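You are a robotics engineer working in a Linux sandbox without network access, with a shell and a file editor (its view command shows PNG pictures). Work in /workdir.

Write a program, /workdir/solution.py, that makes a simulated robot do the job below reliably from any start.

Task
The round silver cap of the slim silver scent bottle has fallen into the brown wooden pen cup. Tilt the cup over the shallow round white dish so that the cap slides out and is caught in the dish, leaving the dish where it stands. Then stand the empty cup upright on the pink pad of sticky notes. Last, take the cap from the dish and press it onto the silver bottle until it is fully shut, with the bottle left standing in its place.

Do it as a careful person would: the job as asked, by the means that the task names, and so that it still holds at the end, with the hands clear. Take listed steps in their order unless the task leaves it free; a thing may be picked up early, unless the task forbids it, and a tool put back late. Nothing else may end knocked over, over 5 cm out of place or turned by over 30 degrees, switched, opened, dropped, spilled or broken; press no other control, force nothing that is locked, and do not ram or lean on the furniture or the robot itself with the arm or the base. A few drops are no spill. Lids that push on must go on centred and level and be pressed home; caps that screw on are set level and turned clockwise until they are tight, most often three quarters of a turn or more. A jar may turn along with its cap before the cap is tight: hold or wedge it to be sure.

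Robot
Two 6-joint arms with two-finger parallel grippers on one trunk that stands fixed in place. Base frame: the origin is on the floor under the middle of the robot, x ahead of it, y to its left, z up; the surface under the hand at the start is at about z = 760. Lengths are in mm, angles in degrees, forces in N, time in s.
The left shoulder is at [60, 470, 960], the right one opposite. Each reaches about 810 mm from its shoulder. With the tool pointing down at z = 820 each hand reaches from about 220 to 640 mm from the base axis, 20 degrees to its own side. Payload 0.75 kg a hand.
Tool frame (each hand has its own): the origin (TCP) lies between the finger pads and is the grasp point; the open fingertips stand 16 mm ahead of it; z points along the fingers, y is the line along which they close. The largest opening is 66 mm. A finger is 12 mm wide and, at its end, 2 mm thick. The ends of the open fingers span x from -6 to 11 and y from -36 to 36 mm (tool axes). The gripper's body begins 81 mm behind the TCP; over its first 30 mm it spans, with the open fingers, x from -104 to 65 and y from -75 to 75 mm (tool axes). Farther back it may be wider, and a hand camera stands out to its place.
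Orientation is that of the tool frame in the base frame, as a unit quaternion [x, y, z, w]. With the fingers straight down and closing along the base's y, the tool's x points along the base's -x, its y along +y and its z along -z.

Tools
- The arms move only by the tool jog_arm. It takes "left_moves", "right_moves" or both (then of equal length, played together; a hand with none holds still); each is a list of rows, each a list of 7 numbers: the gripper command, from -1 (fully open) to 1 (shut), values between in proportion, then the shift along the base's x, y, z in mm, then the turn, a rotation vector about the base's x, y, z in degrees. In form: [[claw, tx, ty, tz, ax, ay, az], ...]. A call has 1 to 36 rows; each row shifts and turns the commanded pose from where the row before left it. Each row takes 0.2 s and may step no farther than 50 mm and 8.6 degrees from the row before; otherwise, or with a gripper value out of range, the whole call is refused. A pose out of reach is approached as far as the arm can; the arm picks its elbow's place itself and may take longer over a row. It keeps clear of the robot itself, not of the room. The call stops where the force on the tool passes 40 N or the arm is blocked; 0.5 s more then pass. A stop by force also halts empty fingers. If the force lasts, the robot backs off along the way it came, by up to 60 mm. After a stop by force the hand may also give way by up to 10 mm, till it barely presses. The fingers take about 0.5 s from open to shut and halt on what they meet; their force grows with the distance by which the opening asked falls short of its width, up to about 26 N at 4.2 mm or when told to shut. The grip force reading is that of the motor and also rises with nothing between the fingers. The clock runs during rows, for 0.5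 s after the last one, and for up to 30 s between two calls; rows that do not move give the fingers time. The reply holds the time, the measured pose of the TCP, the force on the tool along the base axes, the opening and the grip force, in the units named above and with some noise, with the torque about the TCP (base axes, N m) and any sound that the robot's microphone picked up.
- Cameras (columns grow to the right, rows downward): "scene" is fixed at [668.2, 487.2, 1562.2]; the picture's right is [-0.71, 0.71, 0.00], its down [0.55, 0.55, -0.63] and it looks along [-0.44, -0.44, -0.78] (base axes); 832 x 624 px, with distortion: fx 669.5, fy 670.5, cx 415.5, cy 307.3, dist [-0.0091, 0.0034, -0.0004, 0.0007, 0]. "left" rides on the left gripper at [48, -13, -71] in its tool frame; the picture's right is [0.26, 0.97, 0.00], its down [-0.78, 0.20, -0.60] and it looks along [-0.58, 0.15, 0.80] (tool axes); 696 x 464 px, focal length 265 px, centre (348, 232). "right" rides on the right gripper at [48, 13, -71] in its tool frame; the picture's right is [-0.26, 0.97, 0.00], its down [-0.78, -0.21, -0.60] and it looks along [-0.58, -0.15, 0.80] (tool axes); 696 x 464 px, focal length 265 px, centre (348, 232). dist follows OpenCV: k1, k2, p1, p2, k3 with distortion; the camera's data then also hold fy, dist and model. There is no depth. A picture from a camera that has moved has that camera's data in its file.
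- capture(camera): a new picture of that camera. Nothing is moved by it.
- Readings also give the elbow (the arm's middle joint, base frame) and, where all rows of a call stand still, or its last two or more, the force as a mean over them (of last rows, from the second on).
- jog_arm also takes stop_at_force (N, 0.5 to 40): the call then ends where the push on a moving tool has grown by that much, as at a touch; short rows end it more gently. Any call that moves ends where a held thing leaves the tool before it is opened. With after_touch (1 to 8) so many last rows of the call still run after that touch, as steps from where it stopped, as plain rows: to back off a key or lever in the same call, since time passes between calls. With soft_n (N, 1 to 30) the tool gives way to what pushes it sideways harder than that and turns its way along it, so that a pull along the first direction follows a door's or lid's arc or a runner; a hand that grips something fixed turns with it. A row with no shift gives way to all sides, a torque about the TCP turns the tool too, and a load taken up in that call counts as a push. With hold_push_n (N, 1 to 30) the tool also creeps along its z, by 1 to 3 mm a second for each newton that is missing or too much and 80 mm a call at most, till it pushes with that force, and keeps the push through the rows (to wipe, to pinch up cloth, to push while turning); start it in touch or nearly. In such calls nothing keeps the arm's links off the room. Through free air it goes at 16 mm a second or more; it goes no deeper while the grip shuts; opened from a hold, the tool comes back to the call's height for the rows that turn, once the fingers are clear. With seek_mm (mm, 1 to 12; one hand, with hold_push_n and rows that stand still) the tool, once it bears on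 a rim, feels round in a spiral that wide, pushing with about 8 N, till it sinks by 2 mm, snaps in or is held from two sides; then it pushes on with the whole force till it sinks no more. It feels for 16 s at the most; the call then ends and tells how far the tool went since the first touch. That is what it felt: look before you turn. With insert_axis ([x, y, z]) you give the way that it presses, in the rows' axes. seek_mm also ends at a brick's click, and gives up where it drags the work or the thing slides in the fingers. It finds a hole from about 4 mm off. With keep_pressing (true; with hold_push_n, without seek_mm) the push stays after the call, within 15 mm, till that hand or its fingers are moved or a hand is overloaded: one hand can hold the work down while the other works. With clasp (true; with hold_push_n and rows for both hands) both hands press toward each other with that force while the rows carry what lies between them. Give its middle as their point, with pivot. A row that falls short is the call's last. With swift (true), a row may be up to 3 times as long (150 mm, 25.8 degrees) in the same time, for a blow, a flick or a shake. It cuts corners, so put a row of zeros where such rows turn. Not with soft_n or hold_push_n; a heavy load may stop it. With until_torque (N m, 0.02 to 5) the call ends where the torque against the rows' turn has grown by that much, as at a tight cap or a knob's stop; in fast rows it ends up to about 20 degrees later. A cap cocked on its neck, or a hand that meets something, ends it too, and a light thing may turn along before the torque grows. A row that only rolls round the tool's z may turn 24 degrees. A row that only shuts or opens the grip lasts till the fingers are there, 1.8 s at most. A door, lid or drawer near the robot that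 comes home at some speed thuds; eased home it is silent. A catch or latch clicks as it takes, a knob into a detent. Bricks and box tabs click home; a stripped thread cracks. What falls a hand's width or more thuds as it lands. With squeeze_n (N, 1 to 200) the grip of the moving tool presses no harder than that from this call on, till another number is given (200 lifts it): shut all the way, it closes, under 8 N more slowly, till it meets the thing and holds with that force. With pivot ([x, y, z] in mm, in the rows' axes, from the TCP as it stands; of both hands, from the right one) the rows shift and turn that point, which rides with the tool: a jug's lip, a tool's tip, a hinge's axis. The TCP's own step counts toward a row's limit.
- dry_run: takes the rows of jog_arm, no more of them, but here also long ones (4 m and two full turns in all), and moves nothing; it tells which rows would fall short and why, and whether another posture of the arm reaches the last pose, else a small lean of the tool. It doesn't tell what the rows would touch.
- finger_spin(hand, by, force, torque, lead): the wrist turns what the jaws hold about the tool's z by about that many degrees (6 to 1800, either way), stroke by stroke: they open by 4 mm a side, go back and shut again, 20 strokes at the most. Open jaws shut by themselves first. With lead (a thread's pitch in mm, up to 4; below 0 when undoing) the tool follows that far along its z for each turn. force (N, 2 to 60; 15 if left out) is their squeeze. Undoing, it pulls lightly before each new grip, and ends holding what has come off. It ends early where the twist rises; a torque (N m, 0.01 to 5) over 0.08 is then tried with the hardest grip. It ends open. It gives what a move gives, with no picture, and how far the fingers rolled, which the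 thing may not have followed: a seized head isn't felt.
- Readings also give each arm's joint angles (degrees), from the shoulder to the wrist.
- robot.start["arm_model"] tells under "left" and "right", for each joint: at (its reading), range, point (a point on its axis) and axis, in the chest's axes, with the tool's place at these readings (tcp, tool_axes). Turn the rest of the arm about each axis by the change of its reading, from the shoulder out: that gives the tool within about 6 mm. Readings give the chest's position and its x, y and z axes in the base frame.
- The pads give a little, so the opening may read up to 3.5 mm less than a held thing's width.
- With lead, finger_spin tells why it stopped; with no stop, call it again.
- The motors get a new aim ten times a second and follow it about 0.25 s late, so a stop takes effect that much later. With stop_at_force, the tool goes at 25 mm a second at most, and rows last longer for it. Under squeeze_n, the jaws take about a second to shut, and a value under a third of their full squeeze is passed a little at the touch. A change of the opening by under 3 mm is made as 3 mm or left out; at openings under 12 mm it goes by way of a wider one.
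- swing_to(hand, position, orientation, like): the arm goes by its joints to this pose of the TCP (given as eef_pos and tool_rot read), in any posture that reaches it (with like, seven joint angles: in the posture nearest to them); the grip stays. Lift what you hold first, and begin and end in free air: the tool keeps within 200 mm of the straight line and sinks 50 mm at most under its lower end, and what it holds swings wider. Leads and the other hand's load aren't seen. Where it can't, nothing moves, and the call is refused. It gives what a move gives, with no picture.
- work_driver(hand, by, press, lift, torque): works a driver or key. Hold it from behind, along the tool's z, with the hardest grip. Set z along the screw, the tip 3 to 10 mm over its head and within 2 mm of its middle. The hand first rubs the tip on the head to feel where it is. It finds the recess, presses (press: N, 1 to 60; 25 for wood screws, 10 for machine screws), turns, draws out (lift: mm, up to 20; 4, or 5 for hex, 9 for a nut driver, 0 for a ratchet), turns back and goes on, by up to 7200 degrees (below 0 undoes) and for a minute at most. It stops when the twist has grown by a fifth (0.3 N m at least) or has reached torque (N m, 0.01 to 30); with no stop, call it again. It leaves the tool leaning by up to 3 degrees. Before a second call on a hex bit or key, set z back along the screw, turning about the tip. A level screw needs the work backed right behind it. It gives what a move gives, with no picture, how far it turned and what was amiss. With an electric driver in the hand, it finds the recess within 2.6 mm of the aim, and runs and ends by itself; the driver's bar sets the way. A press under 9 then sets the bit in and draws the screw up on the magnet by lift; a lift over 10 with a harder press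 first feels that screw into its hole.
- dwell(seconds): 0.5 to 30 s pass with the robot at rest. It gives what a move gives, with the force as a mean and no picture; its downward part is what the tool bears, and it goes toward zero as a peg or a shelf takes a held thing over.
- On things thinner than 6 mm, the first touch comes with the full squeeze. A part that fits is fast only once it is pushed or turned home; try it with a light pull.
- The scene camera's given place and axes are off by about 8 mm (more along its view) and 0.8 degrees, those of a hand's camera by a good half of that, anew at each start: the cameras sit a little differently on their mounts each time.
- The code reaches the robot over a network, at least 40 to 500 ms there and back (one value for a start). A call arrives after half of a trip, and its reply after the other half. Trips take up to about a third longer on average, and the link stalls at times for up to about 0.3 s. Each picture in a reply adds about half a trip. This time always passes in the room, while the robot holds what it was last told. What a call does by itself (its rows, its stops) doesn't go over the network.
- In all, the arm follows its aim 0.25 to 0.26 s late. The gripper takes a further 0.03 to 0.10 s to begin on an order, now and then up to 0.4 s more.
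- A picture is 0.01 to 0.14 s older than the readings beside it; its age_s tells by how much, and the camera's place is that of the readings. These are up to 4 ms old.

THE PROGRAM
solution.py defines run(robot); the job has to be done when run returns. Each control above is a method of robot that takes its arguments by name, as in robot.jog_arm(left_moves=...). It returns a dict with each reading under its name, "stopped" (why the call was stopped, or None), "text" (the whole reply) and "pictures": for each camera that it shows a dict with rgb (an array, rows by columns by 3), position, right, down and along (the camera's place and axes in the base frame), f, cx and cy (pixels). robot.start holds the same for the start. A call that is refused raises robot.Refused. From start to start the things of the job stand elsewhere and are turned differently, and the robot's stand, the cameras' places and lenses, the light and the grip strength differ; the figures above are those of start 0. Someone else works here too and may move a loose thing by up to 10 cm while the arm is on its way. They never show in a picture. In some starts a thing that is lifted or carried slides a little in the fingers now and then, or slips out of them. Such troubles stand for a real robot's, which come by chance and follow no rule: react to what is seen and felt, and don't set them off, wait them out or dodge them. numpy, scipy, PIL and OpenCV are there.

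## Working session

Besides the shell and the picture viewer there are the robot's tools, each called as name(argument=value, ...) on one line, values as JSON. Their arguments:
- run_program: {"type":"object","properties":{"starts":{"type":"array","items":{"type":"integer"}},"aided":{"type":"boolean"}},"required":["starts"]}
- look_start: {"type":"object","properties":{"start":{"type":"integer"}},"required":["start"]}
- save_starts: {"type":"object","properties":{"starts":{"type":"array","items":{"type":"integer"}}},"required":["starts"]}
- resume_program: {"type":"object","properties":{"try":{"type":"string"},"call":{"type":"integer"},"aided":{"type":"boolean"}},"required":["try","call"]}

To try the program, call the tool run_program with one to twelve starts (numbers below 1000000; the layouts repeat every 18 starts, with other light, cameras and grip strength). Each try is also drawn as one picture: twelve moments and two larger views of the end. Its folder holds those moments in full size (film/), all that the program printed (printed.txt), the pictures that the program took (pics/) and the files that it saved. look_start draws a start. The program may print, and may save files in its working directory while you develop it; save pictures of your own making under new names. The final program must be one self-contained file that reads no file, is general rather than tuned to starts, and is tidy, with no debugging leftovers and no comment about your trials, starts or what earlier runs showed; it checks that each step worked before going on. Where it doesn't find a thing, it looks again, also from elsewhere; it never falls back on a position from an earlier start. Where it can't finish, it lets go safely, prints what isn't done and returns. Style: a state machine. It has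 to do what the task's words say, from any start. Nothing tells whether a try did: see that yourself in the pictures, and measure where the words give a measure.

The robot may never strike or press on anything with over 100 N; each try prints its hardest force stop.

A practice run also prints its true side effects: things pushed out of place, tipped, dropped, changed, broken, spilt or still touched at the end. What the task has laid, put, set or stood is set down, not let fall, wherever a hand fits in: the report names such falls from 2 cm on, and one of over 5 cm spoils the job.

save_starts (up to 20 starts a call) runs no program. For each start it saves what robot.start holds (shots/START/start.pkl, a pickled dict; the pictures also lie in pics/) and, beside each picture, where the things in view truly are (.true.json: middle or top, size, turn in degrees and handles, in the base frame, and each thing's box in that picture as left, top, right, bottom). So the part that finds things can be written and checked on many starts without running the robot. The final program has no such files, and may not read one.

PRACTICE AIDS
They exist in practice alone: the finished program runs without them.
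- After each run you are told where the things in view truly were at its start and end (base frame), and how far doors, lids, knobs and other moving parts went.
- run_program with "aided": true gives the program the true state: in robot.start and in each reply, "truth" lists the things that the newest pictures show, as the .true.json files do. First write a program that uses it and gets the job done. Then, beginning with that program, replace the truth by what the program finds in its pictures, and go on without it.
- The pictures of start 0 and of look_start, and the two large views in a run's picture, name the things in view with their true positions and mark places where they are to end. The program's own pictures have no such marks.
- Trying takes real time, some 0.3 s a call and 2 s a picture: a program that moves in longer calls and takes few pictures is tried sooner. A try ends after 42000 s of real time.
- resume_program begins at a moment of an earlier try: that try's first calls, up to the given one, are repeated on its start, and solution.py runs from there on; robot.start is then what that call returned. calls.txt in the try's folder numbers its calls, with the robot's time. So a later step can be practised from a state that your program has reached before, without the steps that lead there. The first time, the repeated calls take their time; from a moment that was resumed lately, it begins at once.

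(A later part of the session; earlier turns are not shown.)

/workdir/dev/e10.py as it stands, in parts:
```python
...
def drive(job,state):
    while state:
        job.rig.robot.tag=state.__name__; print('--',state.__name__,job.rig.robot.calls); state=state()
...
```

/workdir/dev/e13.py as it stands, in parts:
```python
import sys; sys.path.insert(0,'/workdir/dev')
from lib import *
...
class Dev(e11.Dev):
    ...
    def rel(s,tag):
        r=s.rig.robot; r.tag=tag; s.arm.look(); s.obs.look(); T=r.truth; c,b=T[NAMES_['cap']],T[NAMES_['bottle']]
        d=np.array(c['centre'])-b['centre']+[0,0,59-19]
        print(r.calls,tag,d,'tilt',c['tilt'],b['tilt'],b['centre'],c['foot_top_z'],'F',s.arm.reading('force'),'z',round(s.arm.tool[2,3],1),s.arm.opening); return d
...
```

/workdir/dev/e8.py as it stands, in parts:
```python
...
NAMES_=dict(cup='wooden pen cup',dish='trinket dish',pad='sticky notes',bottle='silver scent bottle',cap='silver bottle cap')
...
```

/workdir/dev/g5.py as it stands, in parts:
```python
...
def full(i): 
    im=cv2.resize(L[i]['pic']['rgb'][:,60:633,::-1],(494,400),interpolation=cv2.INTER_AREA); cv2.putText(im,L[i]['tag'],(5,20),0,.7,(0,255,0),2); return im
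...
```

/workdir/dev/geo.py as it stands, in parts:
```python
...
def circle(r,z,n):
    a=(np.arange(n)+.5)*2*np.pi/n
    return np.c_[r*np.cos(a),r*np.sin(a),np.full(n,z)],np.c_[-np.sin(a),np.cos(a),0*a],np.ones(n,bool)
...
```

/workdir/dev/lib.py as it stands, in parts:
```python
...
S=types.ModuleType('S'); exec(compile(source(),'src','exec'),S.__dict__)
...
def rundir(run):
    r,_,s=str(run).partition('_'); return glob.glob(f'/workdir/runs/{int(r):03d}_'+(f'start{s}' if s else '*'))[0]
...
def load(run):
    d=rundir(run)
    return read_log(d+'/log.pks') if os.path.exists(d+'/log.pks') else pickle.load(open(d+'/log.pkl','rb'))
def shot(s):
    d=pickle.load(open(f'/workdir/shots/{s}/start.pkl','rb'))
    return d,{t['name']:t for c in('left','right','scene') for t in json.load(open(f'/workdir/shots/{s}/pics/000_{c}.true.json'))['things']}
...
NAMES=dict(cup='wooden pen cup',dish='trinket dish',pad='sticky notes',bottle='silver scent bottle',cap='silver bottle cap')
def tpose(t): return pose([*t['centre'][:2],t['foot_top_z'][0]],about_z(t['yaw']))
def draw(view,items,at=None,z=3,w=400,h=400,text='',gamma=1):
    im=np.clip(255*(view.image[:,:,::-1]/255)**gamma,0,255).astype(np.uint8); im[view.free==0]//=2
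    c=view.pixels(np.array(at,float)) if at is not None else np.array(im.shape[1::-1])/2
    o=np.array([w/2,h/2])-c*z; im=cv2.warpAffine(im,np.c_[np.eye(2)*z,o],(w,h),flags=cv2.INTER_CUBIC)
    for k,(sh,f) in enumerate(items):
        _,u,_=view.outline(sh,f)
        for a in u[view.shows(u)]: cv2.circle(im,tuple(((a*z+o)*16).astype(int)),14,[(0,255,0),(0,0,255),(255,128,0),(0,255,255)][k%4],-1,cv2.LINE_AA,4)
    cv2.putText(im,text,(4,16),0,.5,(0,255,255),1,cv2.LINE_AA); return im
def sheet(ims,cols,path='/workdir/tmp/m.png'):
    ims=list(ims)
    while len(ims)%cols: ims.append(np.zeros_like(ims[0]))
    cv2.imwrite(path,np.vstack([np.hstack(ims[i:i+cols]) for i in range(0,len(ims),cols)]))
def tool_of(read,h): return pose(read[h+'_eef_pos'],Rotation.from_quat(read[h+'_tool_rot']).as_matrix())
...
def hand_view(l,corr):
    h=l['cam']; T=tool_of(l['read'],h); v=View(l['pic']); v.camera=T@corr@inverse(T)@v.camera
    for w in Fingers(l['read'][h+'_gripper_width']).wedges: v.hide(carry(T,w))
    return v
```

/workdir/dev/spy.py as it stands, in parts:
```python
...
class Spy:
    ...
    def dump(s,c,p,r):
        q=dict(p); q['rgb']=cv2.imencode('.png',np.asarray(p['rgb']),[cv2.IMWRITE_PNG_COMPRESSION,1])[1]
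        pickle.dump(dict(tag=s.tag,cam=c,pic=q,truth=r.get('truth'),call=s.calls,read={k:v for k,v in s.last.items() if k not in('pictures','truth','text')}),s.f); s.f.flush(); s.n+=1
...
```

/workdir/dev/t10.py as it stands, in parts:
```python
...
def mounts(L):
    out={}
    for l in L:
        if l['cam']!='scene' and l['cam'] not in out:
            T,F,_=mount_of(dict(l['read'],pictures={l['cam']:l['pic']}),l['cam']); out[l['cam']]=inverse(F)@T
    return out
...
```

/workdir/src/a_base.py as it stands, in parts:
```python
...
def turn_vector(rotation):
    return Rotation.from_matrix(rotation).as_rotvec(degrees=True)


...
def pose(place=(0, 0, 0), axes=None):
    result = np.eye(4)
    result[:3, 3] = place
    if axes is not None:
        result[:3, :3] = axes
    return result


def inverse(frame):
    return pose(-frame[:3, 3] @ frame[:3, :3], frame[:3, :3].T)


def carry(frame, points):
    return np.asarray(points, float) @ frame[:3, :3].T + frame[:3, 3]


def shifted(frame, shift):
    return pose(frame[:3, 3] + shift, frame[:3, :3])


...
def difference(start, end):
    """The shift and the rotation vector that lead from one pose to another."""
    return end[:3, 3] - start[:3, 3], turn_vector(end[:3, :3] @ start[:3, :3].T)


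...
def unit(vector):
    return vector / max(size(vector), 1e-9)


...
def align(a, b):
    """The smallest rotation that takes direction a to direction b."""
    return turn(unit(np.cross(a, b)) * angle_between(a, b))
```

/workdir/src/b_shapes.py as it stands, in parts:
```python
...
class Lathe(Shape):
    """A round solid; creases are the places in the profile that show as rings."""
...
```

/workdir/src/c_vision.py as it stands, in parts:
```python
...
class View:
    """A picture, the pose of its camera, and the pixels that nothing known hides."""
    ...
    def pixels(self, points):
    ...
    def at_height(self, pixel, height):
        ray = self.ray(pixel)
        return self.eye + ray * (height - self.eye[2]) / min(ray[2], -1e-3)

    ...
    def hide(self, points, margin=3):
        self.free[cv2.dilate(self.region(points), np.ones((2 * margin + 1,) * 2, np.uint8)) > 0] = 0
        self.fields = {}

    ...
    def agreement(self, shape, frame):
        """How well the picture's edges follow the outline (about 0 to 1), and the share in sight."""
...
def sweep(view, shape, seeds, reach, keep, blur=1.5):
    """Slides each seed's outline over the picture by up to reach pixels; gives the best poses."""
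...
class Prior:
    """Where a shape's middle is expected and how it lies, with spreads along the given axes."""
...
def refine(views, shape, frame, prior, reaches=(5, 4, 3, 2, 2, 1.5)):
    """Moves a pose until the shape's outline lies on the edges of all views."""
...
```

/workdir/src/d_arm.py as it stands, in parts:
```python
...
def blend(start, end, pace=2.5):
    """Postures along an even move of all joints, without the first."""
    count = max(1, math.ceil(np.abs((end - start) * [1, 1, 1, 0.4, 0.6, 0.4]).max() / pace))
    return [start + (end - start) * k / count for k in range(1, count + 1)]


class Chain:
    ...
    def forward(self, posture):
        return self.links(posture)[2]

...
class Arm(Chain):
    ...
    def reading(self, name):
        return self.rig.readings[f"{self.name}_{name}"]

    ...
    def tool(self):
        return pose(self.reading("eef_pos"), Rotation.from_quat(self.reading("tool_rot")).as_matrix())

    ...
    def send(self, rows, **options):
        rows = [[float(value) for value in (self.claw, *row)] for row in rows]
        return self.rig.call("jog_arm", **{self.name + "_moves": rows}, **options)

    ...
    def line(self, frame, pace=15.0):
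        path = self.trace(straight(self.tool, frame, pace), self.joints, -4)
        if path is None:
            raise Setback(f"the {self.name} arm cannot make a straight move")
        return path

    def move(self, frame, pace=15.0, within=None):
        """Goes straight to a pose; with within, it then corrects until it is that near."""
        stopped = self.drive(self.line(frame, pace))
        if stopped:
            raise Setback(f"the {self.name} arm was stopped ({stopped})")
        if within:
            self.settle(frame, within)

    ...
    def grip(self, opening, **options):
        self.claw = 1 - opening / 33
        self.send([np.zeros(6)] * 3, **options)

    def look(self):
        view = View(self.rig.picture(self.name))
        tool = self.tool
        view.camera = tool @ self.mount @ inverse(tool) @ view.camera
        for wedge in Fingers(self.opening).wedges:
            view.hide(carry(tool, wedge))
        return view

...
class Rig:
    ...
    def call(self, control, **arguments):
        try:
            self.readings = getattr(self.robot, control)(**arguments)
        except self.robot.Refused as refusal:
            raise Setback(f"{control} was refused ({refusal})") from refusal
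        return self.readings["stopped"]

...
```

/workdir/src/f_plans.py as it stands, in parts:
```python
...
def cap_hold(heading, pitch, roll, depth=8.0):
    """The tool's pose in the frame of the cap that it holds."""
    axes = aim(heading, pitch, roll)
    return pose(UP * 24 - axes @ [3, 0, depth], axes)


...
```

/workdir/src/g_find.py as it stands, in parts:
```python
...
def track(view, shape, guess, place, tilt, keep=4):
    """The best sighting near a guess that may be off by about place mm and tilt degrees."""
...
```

resume_program(try="022_start2", call=233, aided=true)

```text
start 2: the program ran to its end; ended at 279 s after 19 calls; force stops 0; side effects: none; picture: runs/023_start2/film.png
truly, at the start (base frame, mm): wooden pen cup middle [422.0, 152.0, 812.0], turned -168.0 degrees; trinket dish middle [495.0, 41.0, 772.0], turned -1.0 degrees; sticky notes middle [561.0, 240.0, 765.0], turned 5.0 degrees; silver scent bottle middle [429.0, -139.0, 819.0], turned -4.0 degrees; silver bottle cap middle [422.0, 152.0, 787.0], turned -168.0 degrees
truly, at the end (base frame, mm): wooden pen cup middle [563.0, 238.0, 822.0], turned -132.0 degrees; trinket dish middle [495.0, 41.0, 772.0], turned -1.0 degrees; sticky notes middle [561.0, 240.0, 765.0], turned 5.0 degrees; silver scent bottle middle [426.0, -143.0, 819.0], turned -3.0 degrees; silver bottle cap middle [426.0, -143.0, 886.0], turned 159.0 degrees; mug middle [695.0, -380.0, 807.0], turned -80.0 degrees; teaspoon middle [590.0, -420.0, 767.0], turned -78.0 degrees; mug middle [765.0, -280.0, 807.0], turned -125.0 degrees; creased handkerchief middle [768.0, 47.0, 777.0], its own corners [[626.0, 185.0, 778.0], [628.0, -74.0, 780.0], [893.0, -80.0, 777.0],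 [891.0, 179.0, 781.0]], 100% lying open; table ironing board middle [765.0, 50.0, 768.0], turned -90.0 degrees
truly, parts that move: dial turns from 0 (shut) to 355 (open) degrees: 0 at the start, 0 to 0 on the way, 0 at the end
```

```bash
cd /workdir && cat runs/023*/dbg.txt | cut -c1-450; cd dev; python3 - <<'E'
from lib import *
ims=[]
for r,tags in((22,('start','down8','down12','down16')),(23,('up',))):
    L=[l for l in load(r) if l['cam']=='left' and l['tag'] in tags]
    for l in L if r==22 else L[-1:]:
        ims.append(cv2.resize(l['pic']['rgb'][::-1,::-1,::-1][130:330,300:400],None,fx=3.6,fy=3.6,interpolation=cv2.INTER_CUBIC))
sheet(ims,5)
E
```

```text
-- resumed 0
3 start [  2.   1. 105.] tilt 5 0 [426.0, -143.0, 819.0] [863.0, 904.0] F [4.3, 4.0, 16.0] z 919.2 0.0
6 up [  0.   0. 105.] tilt 3 1 [426.0, -144.0, 819.0] [864.0, 904.0] F [3.0, 2.7, 12.6] z 919.8 0.0
9 up [ -1.   0. 105.] tilt 1 2 [425.0, -145.0, 819.0] [865.0, 903.0] F [-3.9, -3.4, 7.6] z 920.2 0.0
12 up [ -2.  -1. 106.] tilt 2 2 [425.0, -145.0, 819.0] [865.0, 904.0] F [-2.7, -2.7, 4.8] z 920.9 0.0
15 up [ -3.  -2. 105.] tilt 3 3 [424.0, -146.0, 820.0] [865.0, 905.0] F [-8.5, -7.0, -1.6] z 921.2 0.0
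19 up [  0.   0. 107.] tilt 0 0 [426.0, -143.0, 819.0] [867.0, 905.0] F [7.4, 7.0, -2.6] z 937.4 65.9
{'name': 'silver bottle cap', 'centre': [426.0, -143.0, 886.0], 'size': [25.0, 25.0, 38.0], 'yaw': 159.0, 'tilt': 0, 'foot_top_z': [867.0, 905.0]} {'name': 'silver scent bottle', 'centre': [426.0, -143.0, 819.0], 'size': [35.0, 35.0, 118.0], 'yaw': -3.0, 'tilt': 0, 'foot_top_z': [760.0, 878.0]}
```

View /workdir/tmp/m.png

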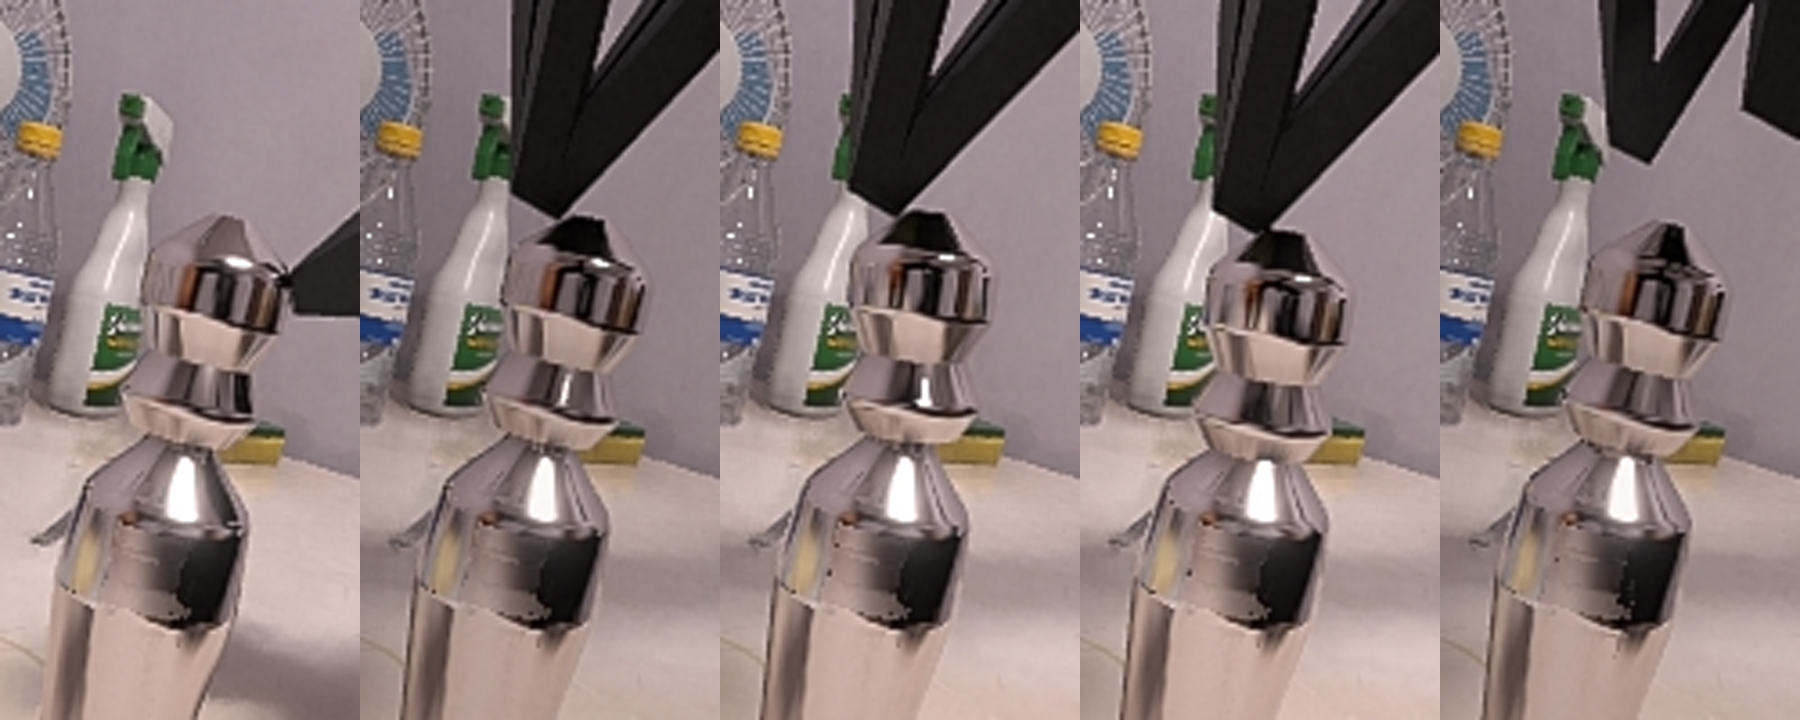

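```bash
cd /workdir && tail -1 runs/023*/calls.txt; cat > dev/e16.py <<'E'
import sys; sys.path.insert(0,'/workdir/dev')
from lib import *
from e8 import tell,NAMES_
from e10 import drive
import e13,traceback
class Dev(e13.Dev):
    def resumed(s):
        s.rig.call('dwell',seconds=.5); r=s.rig.robot; s.obs,s.arm=s.rig.arms; a=s.arm
        a.mount=pose([-5.23,-1.34,4.71]); s.obs.mount=pose([3.99,-1.72,-5.77]); a.claw=-1
        s.rel('start'); C=tpose(r.truth[NAMES_['cap']]); ax=a.tool[:3,:3]
        for h,d in((20,8),(8,3),(0,2),(0,2)):
            c=track(a.look(),CAP,C,d,2); C=c.frame; print(round(c.fit,2),C[:3,3])
            a.move(pose(carry(C,UP*(24+h))-ax@[3,0,8],ax),5,within=1)
        a.grip(0); s.rel('gripped'); t0=a.tool
        for dz in(4,8,14): a.move(shifted(t0,UP*dz),4); s.rel(f'up{dz}')
        a.move(shifted(t0,-UP*1),4); s.rel('down'); a.grip(66); s.rel('open'); print(repr(s.rig.readings['text'])); print(s.rig.readings.keys())
def run(robot):
    so=sys.stdout; sys.stdout=open('dbg.txt','w',buffering=1)
    try:
        job=Dev(Spy(robot)); job.out=so; drive(job,job.resumed)
    except Exception: traceback.print_exc(file=sys.stdout); print(traceback.format_exc()[-200:],file=so)
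    finally: sys.stdout=so
E
cp dev/e16.py solution.py
```

```text
252 279.0 s capture
```

resume_program(try="023_start2", call=252, aided=true)

```text
start 2: the program ran to its end; ended at 304 s after 36 calls; force stops 0; side effects: none; picture: runs/024_start2/film.png
truly, at the start (base frame, mm): wooden pen cup middle [422.0, 152.0, 812.0], turned -168.0 degrees; trinket dish middle [495.0, 41.0, 772.0], turned -1.0 degrees; sticky notes middle [561.0, 240.0, 765.0], turned 5.0 degrees; silver scent bottle middle [429.0, -139.0, 819.0], turned -4.0 degrees; silver bottle cap middle [422.0, 152.0, 787.0], turned -168.0 degrees
truly, at the end (base frame, mm): wooden pen cup middle [563.0, 238.0, 822.0], turned -132.0 degrees; trinket dish middle [495.0, 41.0, 772.0], turned -1.0 degrees; sticky notes middle [561.0, 240.0, 765.0], turned 5.0 degrees; silver scent bottle middle [427.0, -141.0, 819.0], turned -4.0 degrees; silver bottle cap middle [427.0, -141.0, 886.0], turned 159.0 degrees; mug middle [695.0, -380.0, 807.0], turned -80.0 degrees; teaspoon middle [590.0, -420.0, 767.0], turned -78.0 degrees; mug middle [765.0, -280.0, 807.0], turned -125.0 degrees; creased handkerchief middle [768.0, 47.0, 777.0], its own corners [[626.0, 185.0, 778.0], [628.0, -74.0, 780.0], [893.0, -80.0, 777.0], [891.0, 179.0, 781.0]], 100% lying open; table ironing board middle [765.0, 50.0, 768.0], turned -90.0 degrees
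```

```bash
cd /workdir && cat runs/024*/dbg.txt | cut -c1-1250
```

```text
-- resumed 0
3 start [  0.   0. 107.] tilt 0 0 [426.0, -143.0, 819.0] [867.0, 905.0] F [7.0, 6.2, -3.1] z 937.2 65.9
0.68 [ 428.6  -142.94  863.01]
0.72 [ 428.58 -142.13  862.72]
0.75 [ 427.69 -142.39  865.28]
0.78 [ 427.18 -142.1   866.66]
21 gripped [  0.   0. 107.] tilt 0 0 [426.0, -144.0, 819.0] [866.0, 905.0] F [14.5, 13.1, -0.6] z 898.8 23.7
24 up4 [  0.   1. 106.] tilt 1 1 [425.0, -146.0, 821.0] [868.0, 906.0] F [-2.3, -1.4, -8.0] z 900.2 23.7
27 up8 [  1.   0. 107.] tilt 0 0 [425.0, -144.0, 826.0] [873.0, 912.0] F [-0.5, -0.4, -10.1] z 905.7 23.7
30 up14 [  0.   0. 106.] tilt 0 0 [428.0, -144.0, 833.0] [880.0, 918.0] F [0.5, -1.9, -11.2] z 912.5 23.7
33 down [  0.  -1. 107.] tilt 1 1 [427.0, -141.0, 822.0] [869.0, 908.0] F [3.1, 2.1, 5.8] z 901.9 23.7
36 open [  0.   0. 107.] tilt 0 0 [427.0, -141.0, 819.0] [867.0, 905.0] F [3.6, 3.4, 1.8] z 901.9 66.0
"time: 303.7\nleft_eef_pos: [393.5, -71.7, 883.1]\nleft_tool_rot: [0.549, 0.728, -0.249, 0.326]\nleft_force: [0.7, -1.7, 1.6]\nleft_mean force: [1.14, -1.88, 0.52]\nleft_torque: [-0.01, -0.14, 0.08]\nleft_gripper_width: 65.8\nleft_grip_force: 0.1\nleft_joint angles: [53.6, 37.9, 0.0, 80.8, 47.5, 21.2, -59.3]\nleft_elbow: [196.8, 284.1, 1160.0]\nright_eef_pos: [427.7, -138.6, 901.9]\nright_tool_rot: [-0.354, 0.93, 0.036, 0.09]\nright_force: [3.6, 3.4, 1.8]\nright_mean force: [3.18, 2.92, 0.96]\nright_torque: [-0.25, 0.13, 0.04]\nright_gripper_width: 66.0\nright_grip_force: 0.0\nright_joint angles: [42.0, 24.3, 0.0, 87.4, 0.1, 57.2, 0.3]\nright_elbow: [192.0, -351.0, 1209.0]\nright joints allow a turn about the tool's z of: [170.0, -170.0]\nchest position: [-0.1, 0.1, 960.2]\nchest axes: [[1.0, 0.0, 0.0], [0.0, 1.0, 0.0], [0.0, 0.0, 1.0]]\nstops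 so far: 1, the hardest at 40 N"
dict_keys(['stopped', 'text', 'time', 'left_eef_pos', 'left_tool_rot', 'left_force', 'left_mean force', 'left_torque', 'left_gripper_width', 'left_grip_force', 'left_joint angles', 'left_elbow', 'right_eef_pos', 'right_tool_rot', 'right_force', 'right_mean force', 'right_torque', 'right_gripper_width', 'right_grip_force', 'right_joint angles', 'right_elbow', "right joints allow a turn about the tool's z of", 'chest position', 'chest axes', 'stops so far', 'truth', 'pictures'])
```

```bash
cd /workdir/dev && cat > t20.py <<'E'
from lib import *
from t10 import mounts
ims=[]
L=load(sys.argv[1]); M=mounts(L); T={}
i0=[i for i,l in enumerate(L) if l['tag']=='beside'][0]; h=L[i0]['cam']; hold=inverse(cap_hold(0,25,0)); Bo=None; prev=None
for i in range(i0,len(L)-1,2):
    lh,lo=L[i],L[i+1]
    for l in(lh,lo): T.update({t['name']:t for t in l['truth'] or []})
    if lh['tag']=='down16': break
    tr=np.array(T[NAMES['cap']]['centre'])-T[NAMES['bottle']]['centre']+[0,0,59-19]
    tool=tool_of(lh['read'],h); vh=hand_view(lh,M[h]); vo=hand_view(lo,M[lo['cam']])
    ch=track(vh,CAP,tool@hold,2,3); hold=inverse(tool)@ch.frame
    bo=track(vo,BOTTLE,Bo if Bo is not None else tpose(T[NAMES['bottle']]),8 if Bo is None else 2,2); Bo=bo.frame
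    co=track(vo,CAP,shifted(pose(Bo[:3,3],Bo[:3,:3]),align(UP,Bo[:3,2])@tr),2,3)
    vh.hide(carry(ch.frame,CAP.hull),2)
    bh=track(vh,BOTTLE,pose(ch.frame[:3,3]-tr,Bo[:3,:3]),3,2)
    def rel(c,b): return align(b[:3,2],UP)@(c[:3,3]-b[:3,3]), turn_vector(align(b[:3,2],c[:3,2]))[:2]
    ro,to=rel(co.frame,Bo); rh,th=rel(ch.frame,bh.frame)
    so=unit(np.cross(carry(Bo,UP*118)-vo.eye,UP)); sh=unit(np.cross(carry(bh.frame,UP*118)-vh.eye,UP))
    xy=np.linalg.solve([so[:2],sh[:2]],[ro@so,rh@sh])
    print(f"{lh['tag']:10s} {ch.fit:.2f} {bh.fit:.2f}/{bh.share:.2f} {co.fit:.2f} {bo.fit:.2f}",'true',tr,'obs',ro,to,'hold',rh,th,'fused',xy,'read',ch.frame[:3,3]-Bo[:3,3])
    if i in(i0,i0+2,i0+4,i0+8,i0+16,i0+18):
        ims.append(draw(vo,[(CAP,co.frame),(BOTTLE,Bo)],carry(Bo,UP*120),2.6,300,420,lh['tag'])); ims.append(draw(vh,[(CAP,ch.frame),(BOTTLE,bh.frame)],carry(ch.frame,-UP*10),1.4,300,420))
sheet(ims[::2]+ims[1::2],6)
E
python3 t20.py 20
```

```text
beside     0.75 0.54/0.82 0.36 0.62 true [-11. -79. 117.] obs [-11.89 -78.66 112.04] [-0.23 -1.46] hold [ -8.07 -75.04 115.19] [-3.94 -0.35] fused [-10.87 -80.92] read [-13.3  -74.33 111.17]
h135       0.72 0.00/0.00 0.44 0.61 true [  4. -12. 154.] obs [  4.06 -12.04 147.92] [-3.95 -2.48] hold [  6.59  -9.49 154.09] [-1.61 -1.37] fused [  4.31 -12.6 ] read [  2.61  -6.53 148.46]
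h128       0.72 0.38/0.25 0.18 0.67 true [ -1.   1. 133.] obs [ -5.2   -2.09 132.1 ] [ 0.61 -3.59] hold [  1.68   0.64 133.44] [-1.11 -1.18] fused [-3.79 -5.23] read [ -2.3    5.89 127.62]
h124       0.70 0.34/0.44 0.40 0.65 true [  0.   0. 127.] obs [  0.78  -0.25 121.33] [-3.2  -3.52] hold [  0.22  -2.12 124.62] [-0.12 -1.44] fused [ 1.16 -1.1 ] read [ -1.52   4.88 121.68]
over       0.71 0.45/0.46 0.40 0.69 true [  0.   0. 125.] obs [  0.52   0.7  119.56] [-3.72 -3.41] hold [ -0.28  -2.91 123.17] [-1.52 -0.66] fused [ 1.35 -1.13] read [ -0.99   4.7  119.92]
side       0.69 0.37/0.47 0.39 0.69 true [  0.   0. 125.] obs [  0.56   0.53 119.48] [-3.61 -3.26] hold [  1.01  -1.01 122.44] [-1.95 -0.05] fused [ 1.18 -0.83] read [ -1.3    5.12 119.71]
side       0.71 0.45/0.41 0.36 0.57 true [  1.  -1. 122.] obs [  1.95  -0.24 116.74] [-2.5  -3.58] hold [  3.82   0.18 117.76] [-3.2  -0.64] fused [ 2.45 -1.36] read [ -0.58   5.19 117.41]
side(0, 0) 0.71 0.40/0.44 0.15 0.60 true [  1.   1. 124.] obs [  1.36  -3.8  121.4 ] [3.44 0.63] hold [  1.77   0.12 120.96] [-1.23 -0.18] fused [ 0.31 -1.47] read [ -0.67   6.65 118.27]
down4      0.65 0.54/0.42 0.40 0.58 true [  1.   2. 122.] obs [  2.01   3.21 116.47] [-2.15 -5.06] hold [  0.35  -0.31 119.39] [ 0.2  -1.55] fused [2.54 2.03] read [ -0.75   7.87 116.56]
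down8      0.70 0.36/0.42 0.40 0.59 true [  0.   3. 118.] obs [  0.63   2.8  113.4 ] [-0.83 -4.24] hold [  2.43   2.22 114.41] [-0.75  1.56] fused [1.4 1.1] read [ -2.72   9.8  113.19]
down12     0.70 0.39/0.42 0.44 0.55 true [  0.   3. 118.] obs [  0.68   2.87 113.6 ] [-2.61 -1.95] hold [  1.66   2.24 114.42] [-2.78  0.84] fused [1.19 1.74] read [ -1.54   9.73 113.72]
```

View /workdir/tmp/m.png

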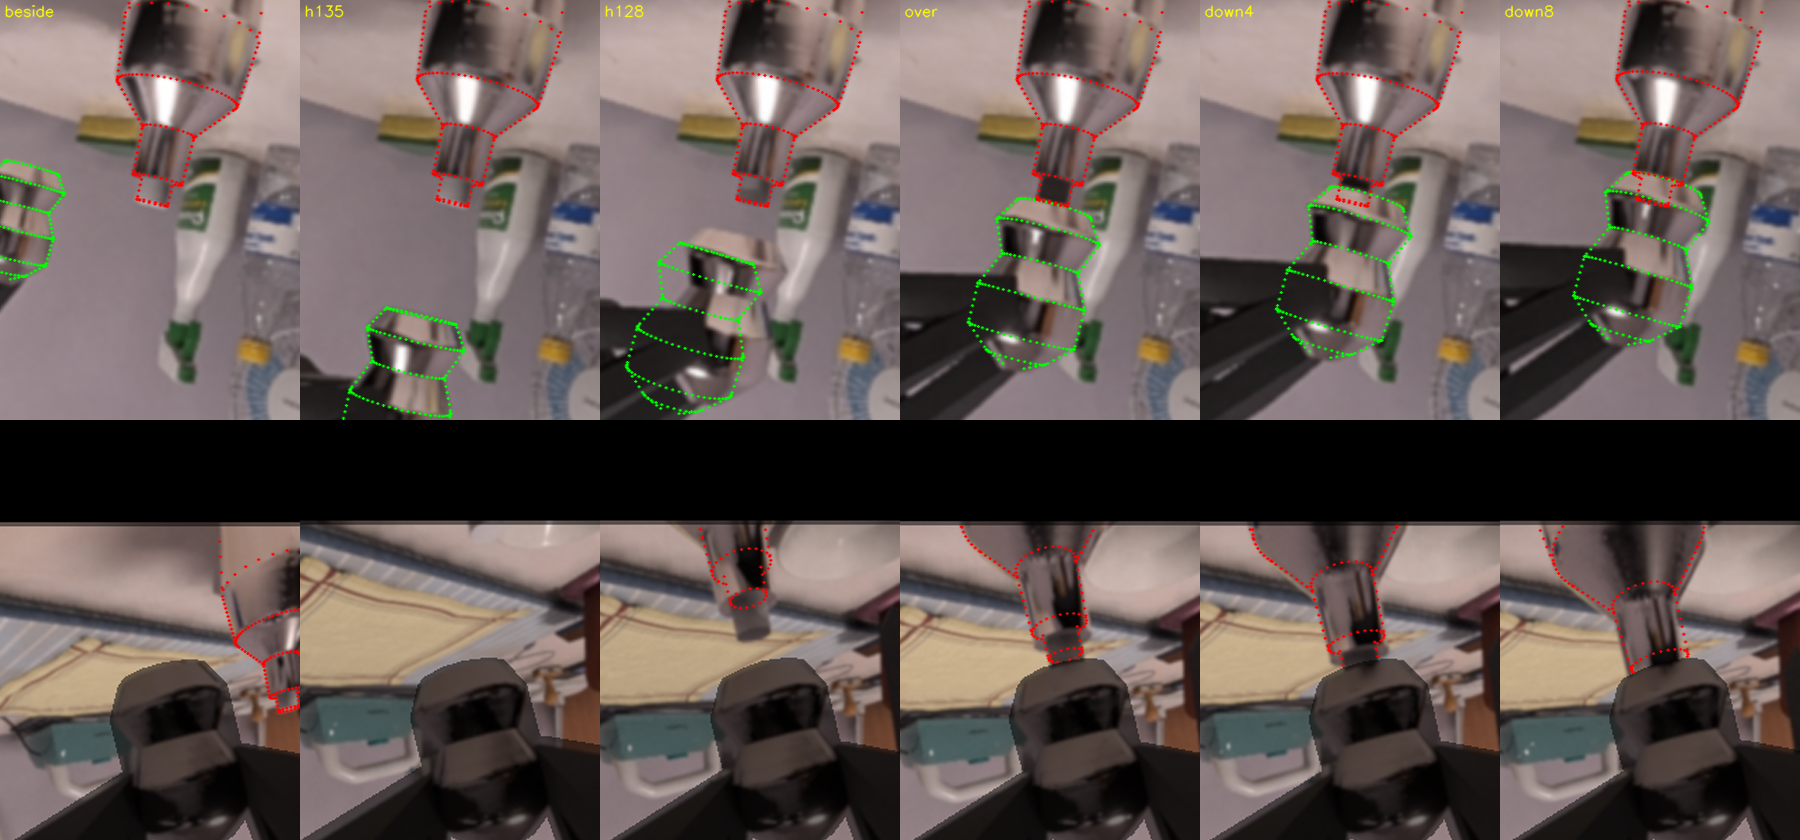

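```bash
cd /workdir && cat > dev/e17.py <<'E'
import sys; sys.path.insert(0,'/workdir/dev')
from lib import *
def run(robot):
    rig=Rig(robot); out=[]
    for a in rig.arms: a.run(blend(a.joints,S.PARKED,4))
    for a,q in((rig.arms[1],[35,15,118,-30,-36,17]),(rig.arms[0],[56,38,85,0,-35,0])):
        a.run(blend(a.joints,np.array(q,float),3)); c=a.joints+a.lead
        for j,(amp,st) in enumerate(((.6,.1),(3,.3),(1.2,.15),(1.2,.2),(1.2,.2),(1.2,.2))):
            n=round(amp/st)
            for sg in [1]*n+[-1]*(2*n)+[1]*n:
                c2=c+np.eye(6)[j]*st*sg; a.send([np.concatenate(difference(a.forward(c),a.forward(c2)))]); c=c2
                out.append((a.name,j,c.copy(),a.joints,np.delete(a.reading('joint angles'),2),a.reading('force')))
        for k in range(4):
            rig.call('dwell',seconds=2); out.append((a.name,6,c.copy(),a.joints,np.delete(a.reading('joint angles'),2),a.reading('force')))
        a.run(blend(a.joints,S.PARKED,4))
    pickle.dump(out,open('id.pkl','wb'))
E
cp dev/e17.py solution.py; cd dev; cat > t21.py <<'E'
from lib import *
base=BOTTLE.profile.copy(); res=[]
for s in range(20):
    st,tr=shot(s); v=View(st['pictures']['scene']); B=tpose(tr[NAMES['bottle']]); row=[]
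    for k in(.98,1,1.02,1.04,1.06,1.08):
        b=Lathe(base*k,1.5,BOTTLE.creases,74); best=0
        for seed in sweep(v,b,[B],22,2,1.): 
            m=carry(seed,b.middle); seed=shifted(seed,v.at_height(v.pixels(m),760+b.middle[2])-m)
            best=max(best,v.agreement(b,refine([v],b,seed,Prior(seed,[6,6,1],.5),(3,2,1.5)))[0])
        row.append(best)
    res.append(row)
print(np.array(res).mean(0).round(3),np.array(res).argmax(1))
E
python3 t21.py
```

```text
[0.62 0.67 0.7  0.69 0.63 0.54] [2 1 2 2 3 3 2 2 2 3 2 3 1 2 1 2 2 4 4 4]
```

run_program(starts=[2,7], aided=true)

```text
start 2: the program ran to its end; ended at 344 s after 358 calls; force stops 0; side effects: none; picture: runs/025_start2/film.png
truly, at the start (base frame, mm): wooden pen cup middle [422.0, 152.0, 812.0], turned -168.0 degrees; trinket dish middle [495.0, 41.0, 772.0], turned -1.0 degrees; sticky notes middle [561.0, 240.0, 765.0], turned 5.0 degrees; silver scent bottle middle [429.0, -139.0, 819.0], turned -4.0 degrees; silver bottle cap middle [422.0, 152.0, 787.0], turned -168.0 degrees
truly, at the end (base frame, mm): wooden pen cup middle [422.0, 152.0, 812.0], turned -168.0 degrees; trinket dish middle [495.0, 41.0, 772.0], turned -1.0 degrees; sticky notes middle [561.0, 240.0, 765.0], turned 5.0 degrees; silver scent bottle middle [429.0, -139.0, 819.0], turned -4.0 degrees; teaspoon middle [590.0, -420.0, 767.0], turned -78.0 degrees
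truly, parts that move: dial turns from 0 (shut) to 355 (open) degrees: 0 at the start, 0 to 0 on the way, 0 at the end; kettle switch turns from 0 (shut) to 14 (open) degrees: 0 at the start, 0 to 0 on the way, 0 at the end; spray bottle trigger turns from 0 (shut) to 20 (open) degrees: -0 at the start, -0 to -0 on the way, -0 at the end

start 7: the program ran to its end; ended at 343 s after 358 calls; force stops 0; side effects: none; picture: runs/025_start7/film.png
truly, at the start (base frame, mm): wooden pen cup middle [330.0, 295.0, 812.0], turned 45.0 degrees; trinket dish middle [375.0, 143.0, 772.0], turned -117.0 degrees; sticky notes middle [361.0, 501.0, 765.0], turned 121.0 degrees; silver scent bottle middle [456.0, -53.0, 819.0], turned 171.0 degrees; spray bottle trigger middle [664.0, -474.0, 985.0], turned to -0.0 degrees (shut 0.0, open 20.0); sponge middle [540.0, -510.0, 776.0]; lid middle [670.0, -360.0, 970.0], turned -90.0 degrees; spray bottle middle [670.0, -510.0, 895.0], turned -80.0 degrees; water bottle middle [670.0, -360.0, 866.0], turned -90.0 degrees; silver bottle cap middle [330.0, 295.0, 787.0], turned 45.0 degrees; teaspoon middle [490.0, -220.0, 767.0], turned -78.0 degrees; lid middle [705.0, -250.0, 913.0], turned 35.0 degrees; desk fan vanes middle [825.0, -431.0, 1025.0], turned to 0.0 degrees (shut 0.0, open 180.0); mug middle [595.0, -180.0, 807.0], turned -80.0 degrees; coffee jar middle [705.0, -250.0, 841.0], turned 35.0 degrees
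truly, at the end (base frame, mm): wooden pen cup middle [330.0, 295.0, 812.0], turned 45.0 degrees; trinket dish middle [375.0, 143.0, 772.0], turned -117.0 degrees; sticky notes middle [361.0, 501.0, 765.0], turned 121.0 degrees; silver scent bottle middle [456.0, -53.0, 819.0], turned 171.0 degrees; silver bottle cap middle [330.0, 295.0, 787.0], turned 45.0 degrees; spray bottle trigger middle [664.0, -474.0, 985.0], turned to -0.0 degrees (shut 0.0, open 20.0); sponge middle [540.0, -510.0, 776.0]; mobile phone middle [525.0, 575.0, 765.0], turned 76.0 degrees; lid middle [670.0, -360.0, 970.0], turned -90.0 degrees; power bank middle [515.0, 675.0, 771.0], turned 108.0 degrees; teaspoon middle [490.0, -220.0, 767.0], turned -78.0 degrees; spray bottle middle [670.0, -510.0, 895.0], turned -80.0 degrees
truly, parts that move: spray bottle trigger turns from 0 (shut) to 20 (open) degrees: -0 at the start, -0 to -0 on the way, -0 at the end; desk fan vanes turns from 0 (shut) to 180 (open) degrees: 0 at the start, 0 to 0 on the way, 0 at the end; kettle switch turns from 0 (shut) to 14 (open) degrees: 0 at the start, 0 to 0 on the way, 0 at the end; dial turns from 0 (shut) to 355 (open) degrees: 0 at the start, 0 to 0 on the way, 0 at the end; kettle lid turns from 0 (shut) to 82 (open) degrees: -0 at the start, -0 to -0 on the way, -0 at the end
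```

```bash
cd /workdir/dev && cat > t22.py <<'E'
from lib import *
ims=[]
for r in('25_2','25_7'):
    D=pickle.load(open(rundir(r)+'/id.pkl','rb'))
    for h in('right','left'):
        for j in range(6):
            d=[x for x in D if x[0]==h and x[1]==j]; c=np.array([x[2][j] for x in d]); q=np.array([x[3][j] for x in d]); oth=np.array([np.delete(x[3],j) for x in d])
            im=np.full((250,300,3),255,np.uint8); a=(c.max()-c.min())*.6; P=np.c_[150+(c-c.mean())/a*120,125-(q-q.mean())/a*120].astype(int)
            cv2.line(im,(30,245),(270,5),(200,200,200)); cv2.polylines(im,[P],False,(0,0,200))
            for p in P: cv2.circle(im,tuple(p),2,(0,0,0),-1)
            cv2.putText(im,f'{r} {h} j{j} lost {np.ptp(c)-np.ptp(q):.2f} o{np.ptp(oth,axis=0).max():.2f}',(3,14),0,.45,(0,0,0)); ims.append(im)
        print([x[3] for x in D if x[0]==h and x[1]==6])
sheet(ims,6)
E
python3 t22.py
```

```text
[array([ 35.32,  15.56, 117.97, -29.67, -36.58,  16.48]), array([ 35.32,  15.56, 117.97, -29.67, -36.58,  16.48]), array([ 35.32,  15.56, 117.97, -29.67, -36.58,  16.48]), array([ 35.32,  15.56, 117.97, -29.67, -36.58,  16.48])]
[array([ 56.13,  38.64,  84.02,  -0.66, -35.22,   0.01]), array([ 56.13,  38.64,  84.02,  -0.66, -35.22,   0.01]), array([ 56.13,  38.64,  84.02,  -0.66, -35.22,   0.01]), array([ 56.13,  38.64,  84.02,  -0.66, -35.22,   0.01])]
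[array([ 35.19,  15.49, 117.33, -28.96, -36.58,  15.93]), array([ 35.19,  15.49, 117.33, -28.96, -36.58,  15.93]), array([ 35.19,  15.49, 117.33, -28.96, -36.58,  15.93]), array([ 35.13,  15.54, 117.34, -29.21, -36.77,  16.24])]
[array([ 55.99,  38.62,  84.22,  -0.37, -35.88,   0.34]), array([ 55.99,  38.62,  84.22,  -0.37, -35.88,   0.34]), array([ 56.04,  38.57,  84.22,  -0.11, -35.73,   0.09]), array([ 56.04,  38.57,  84.22,  -0.11, -35.73,   0.09])]
```

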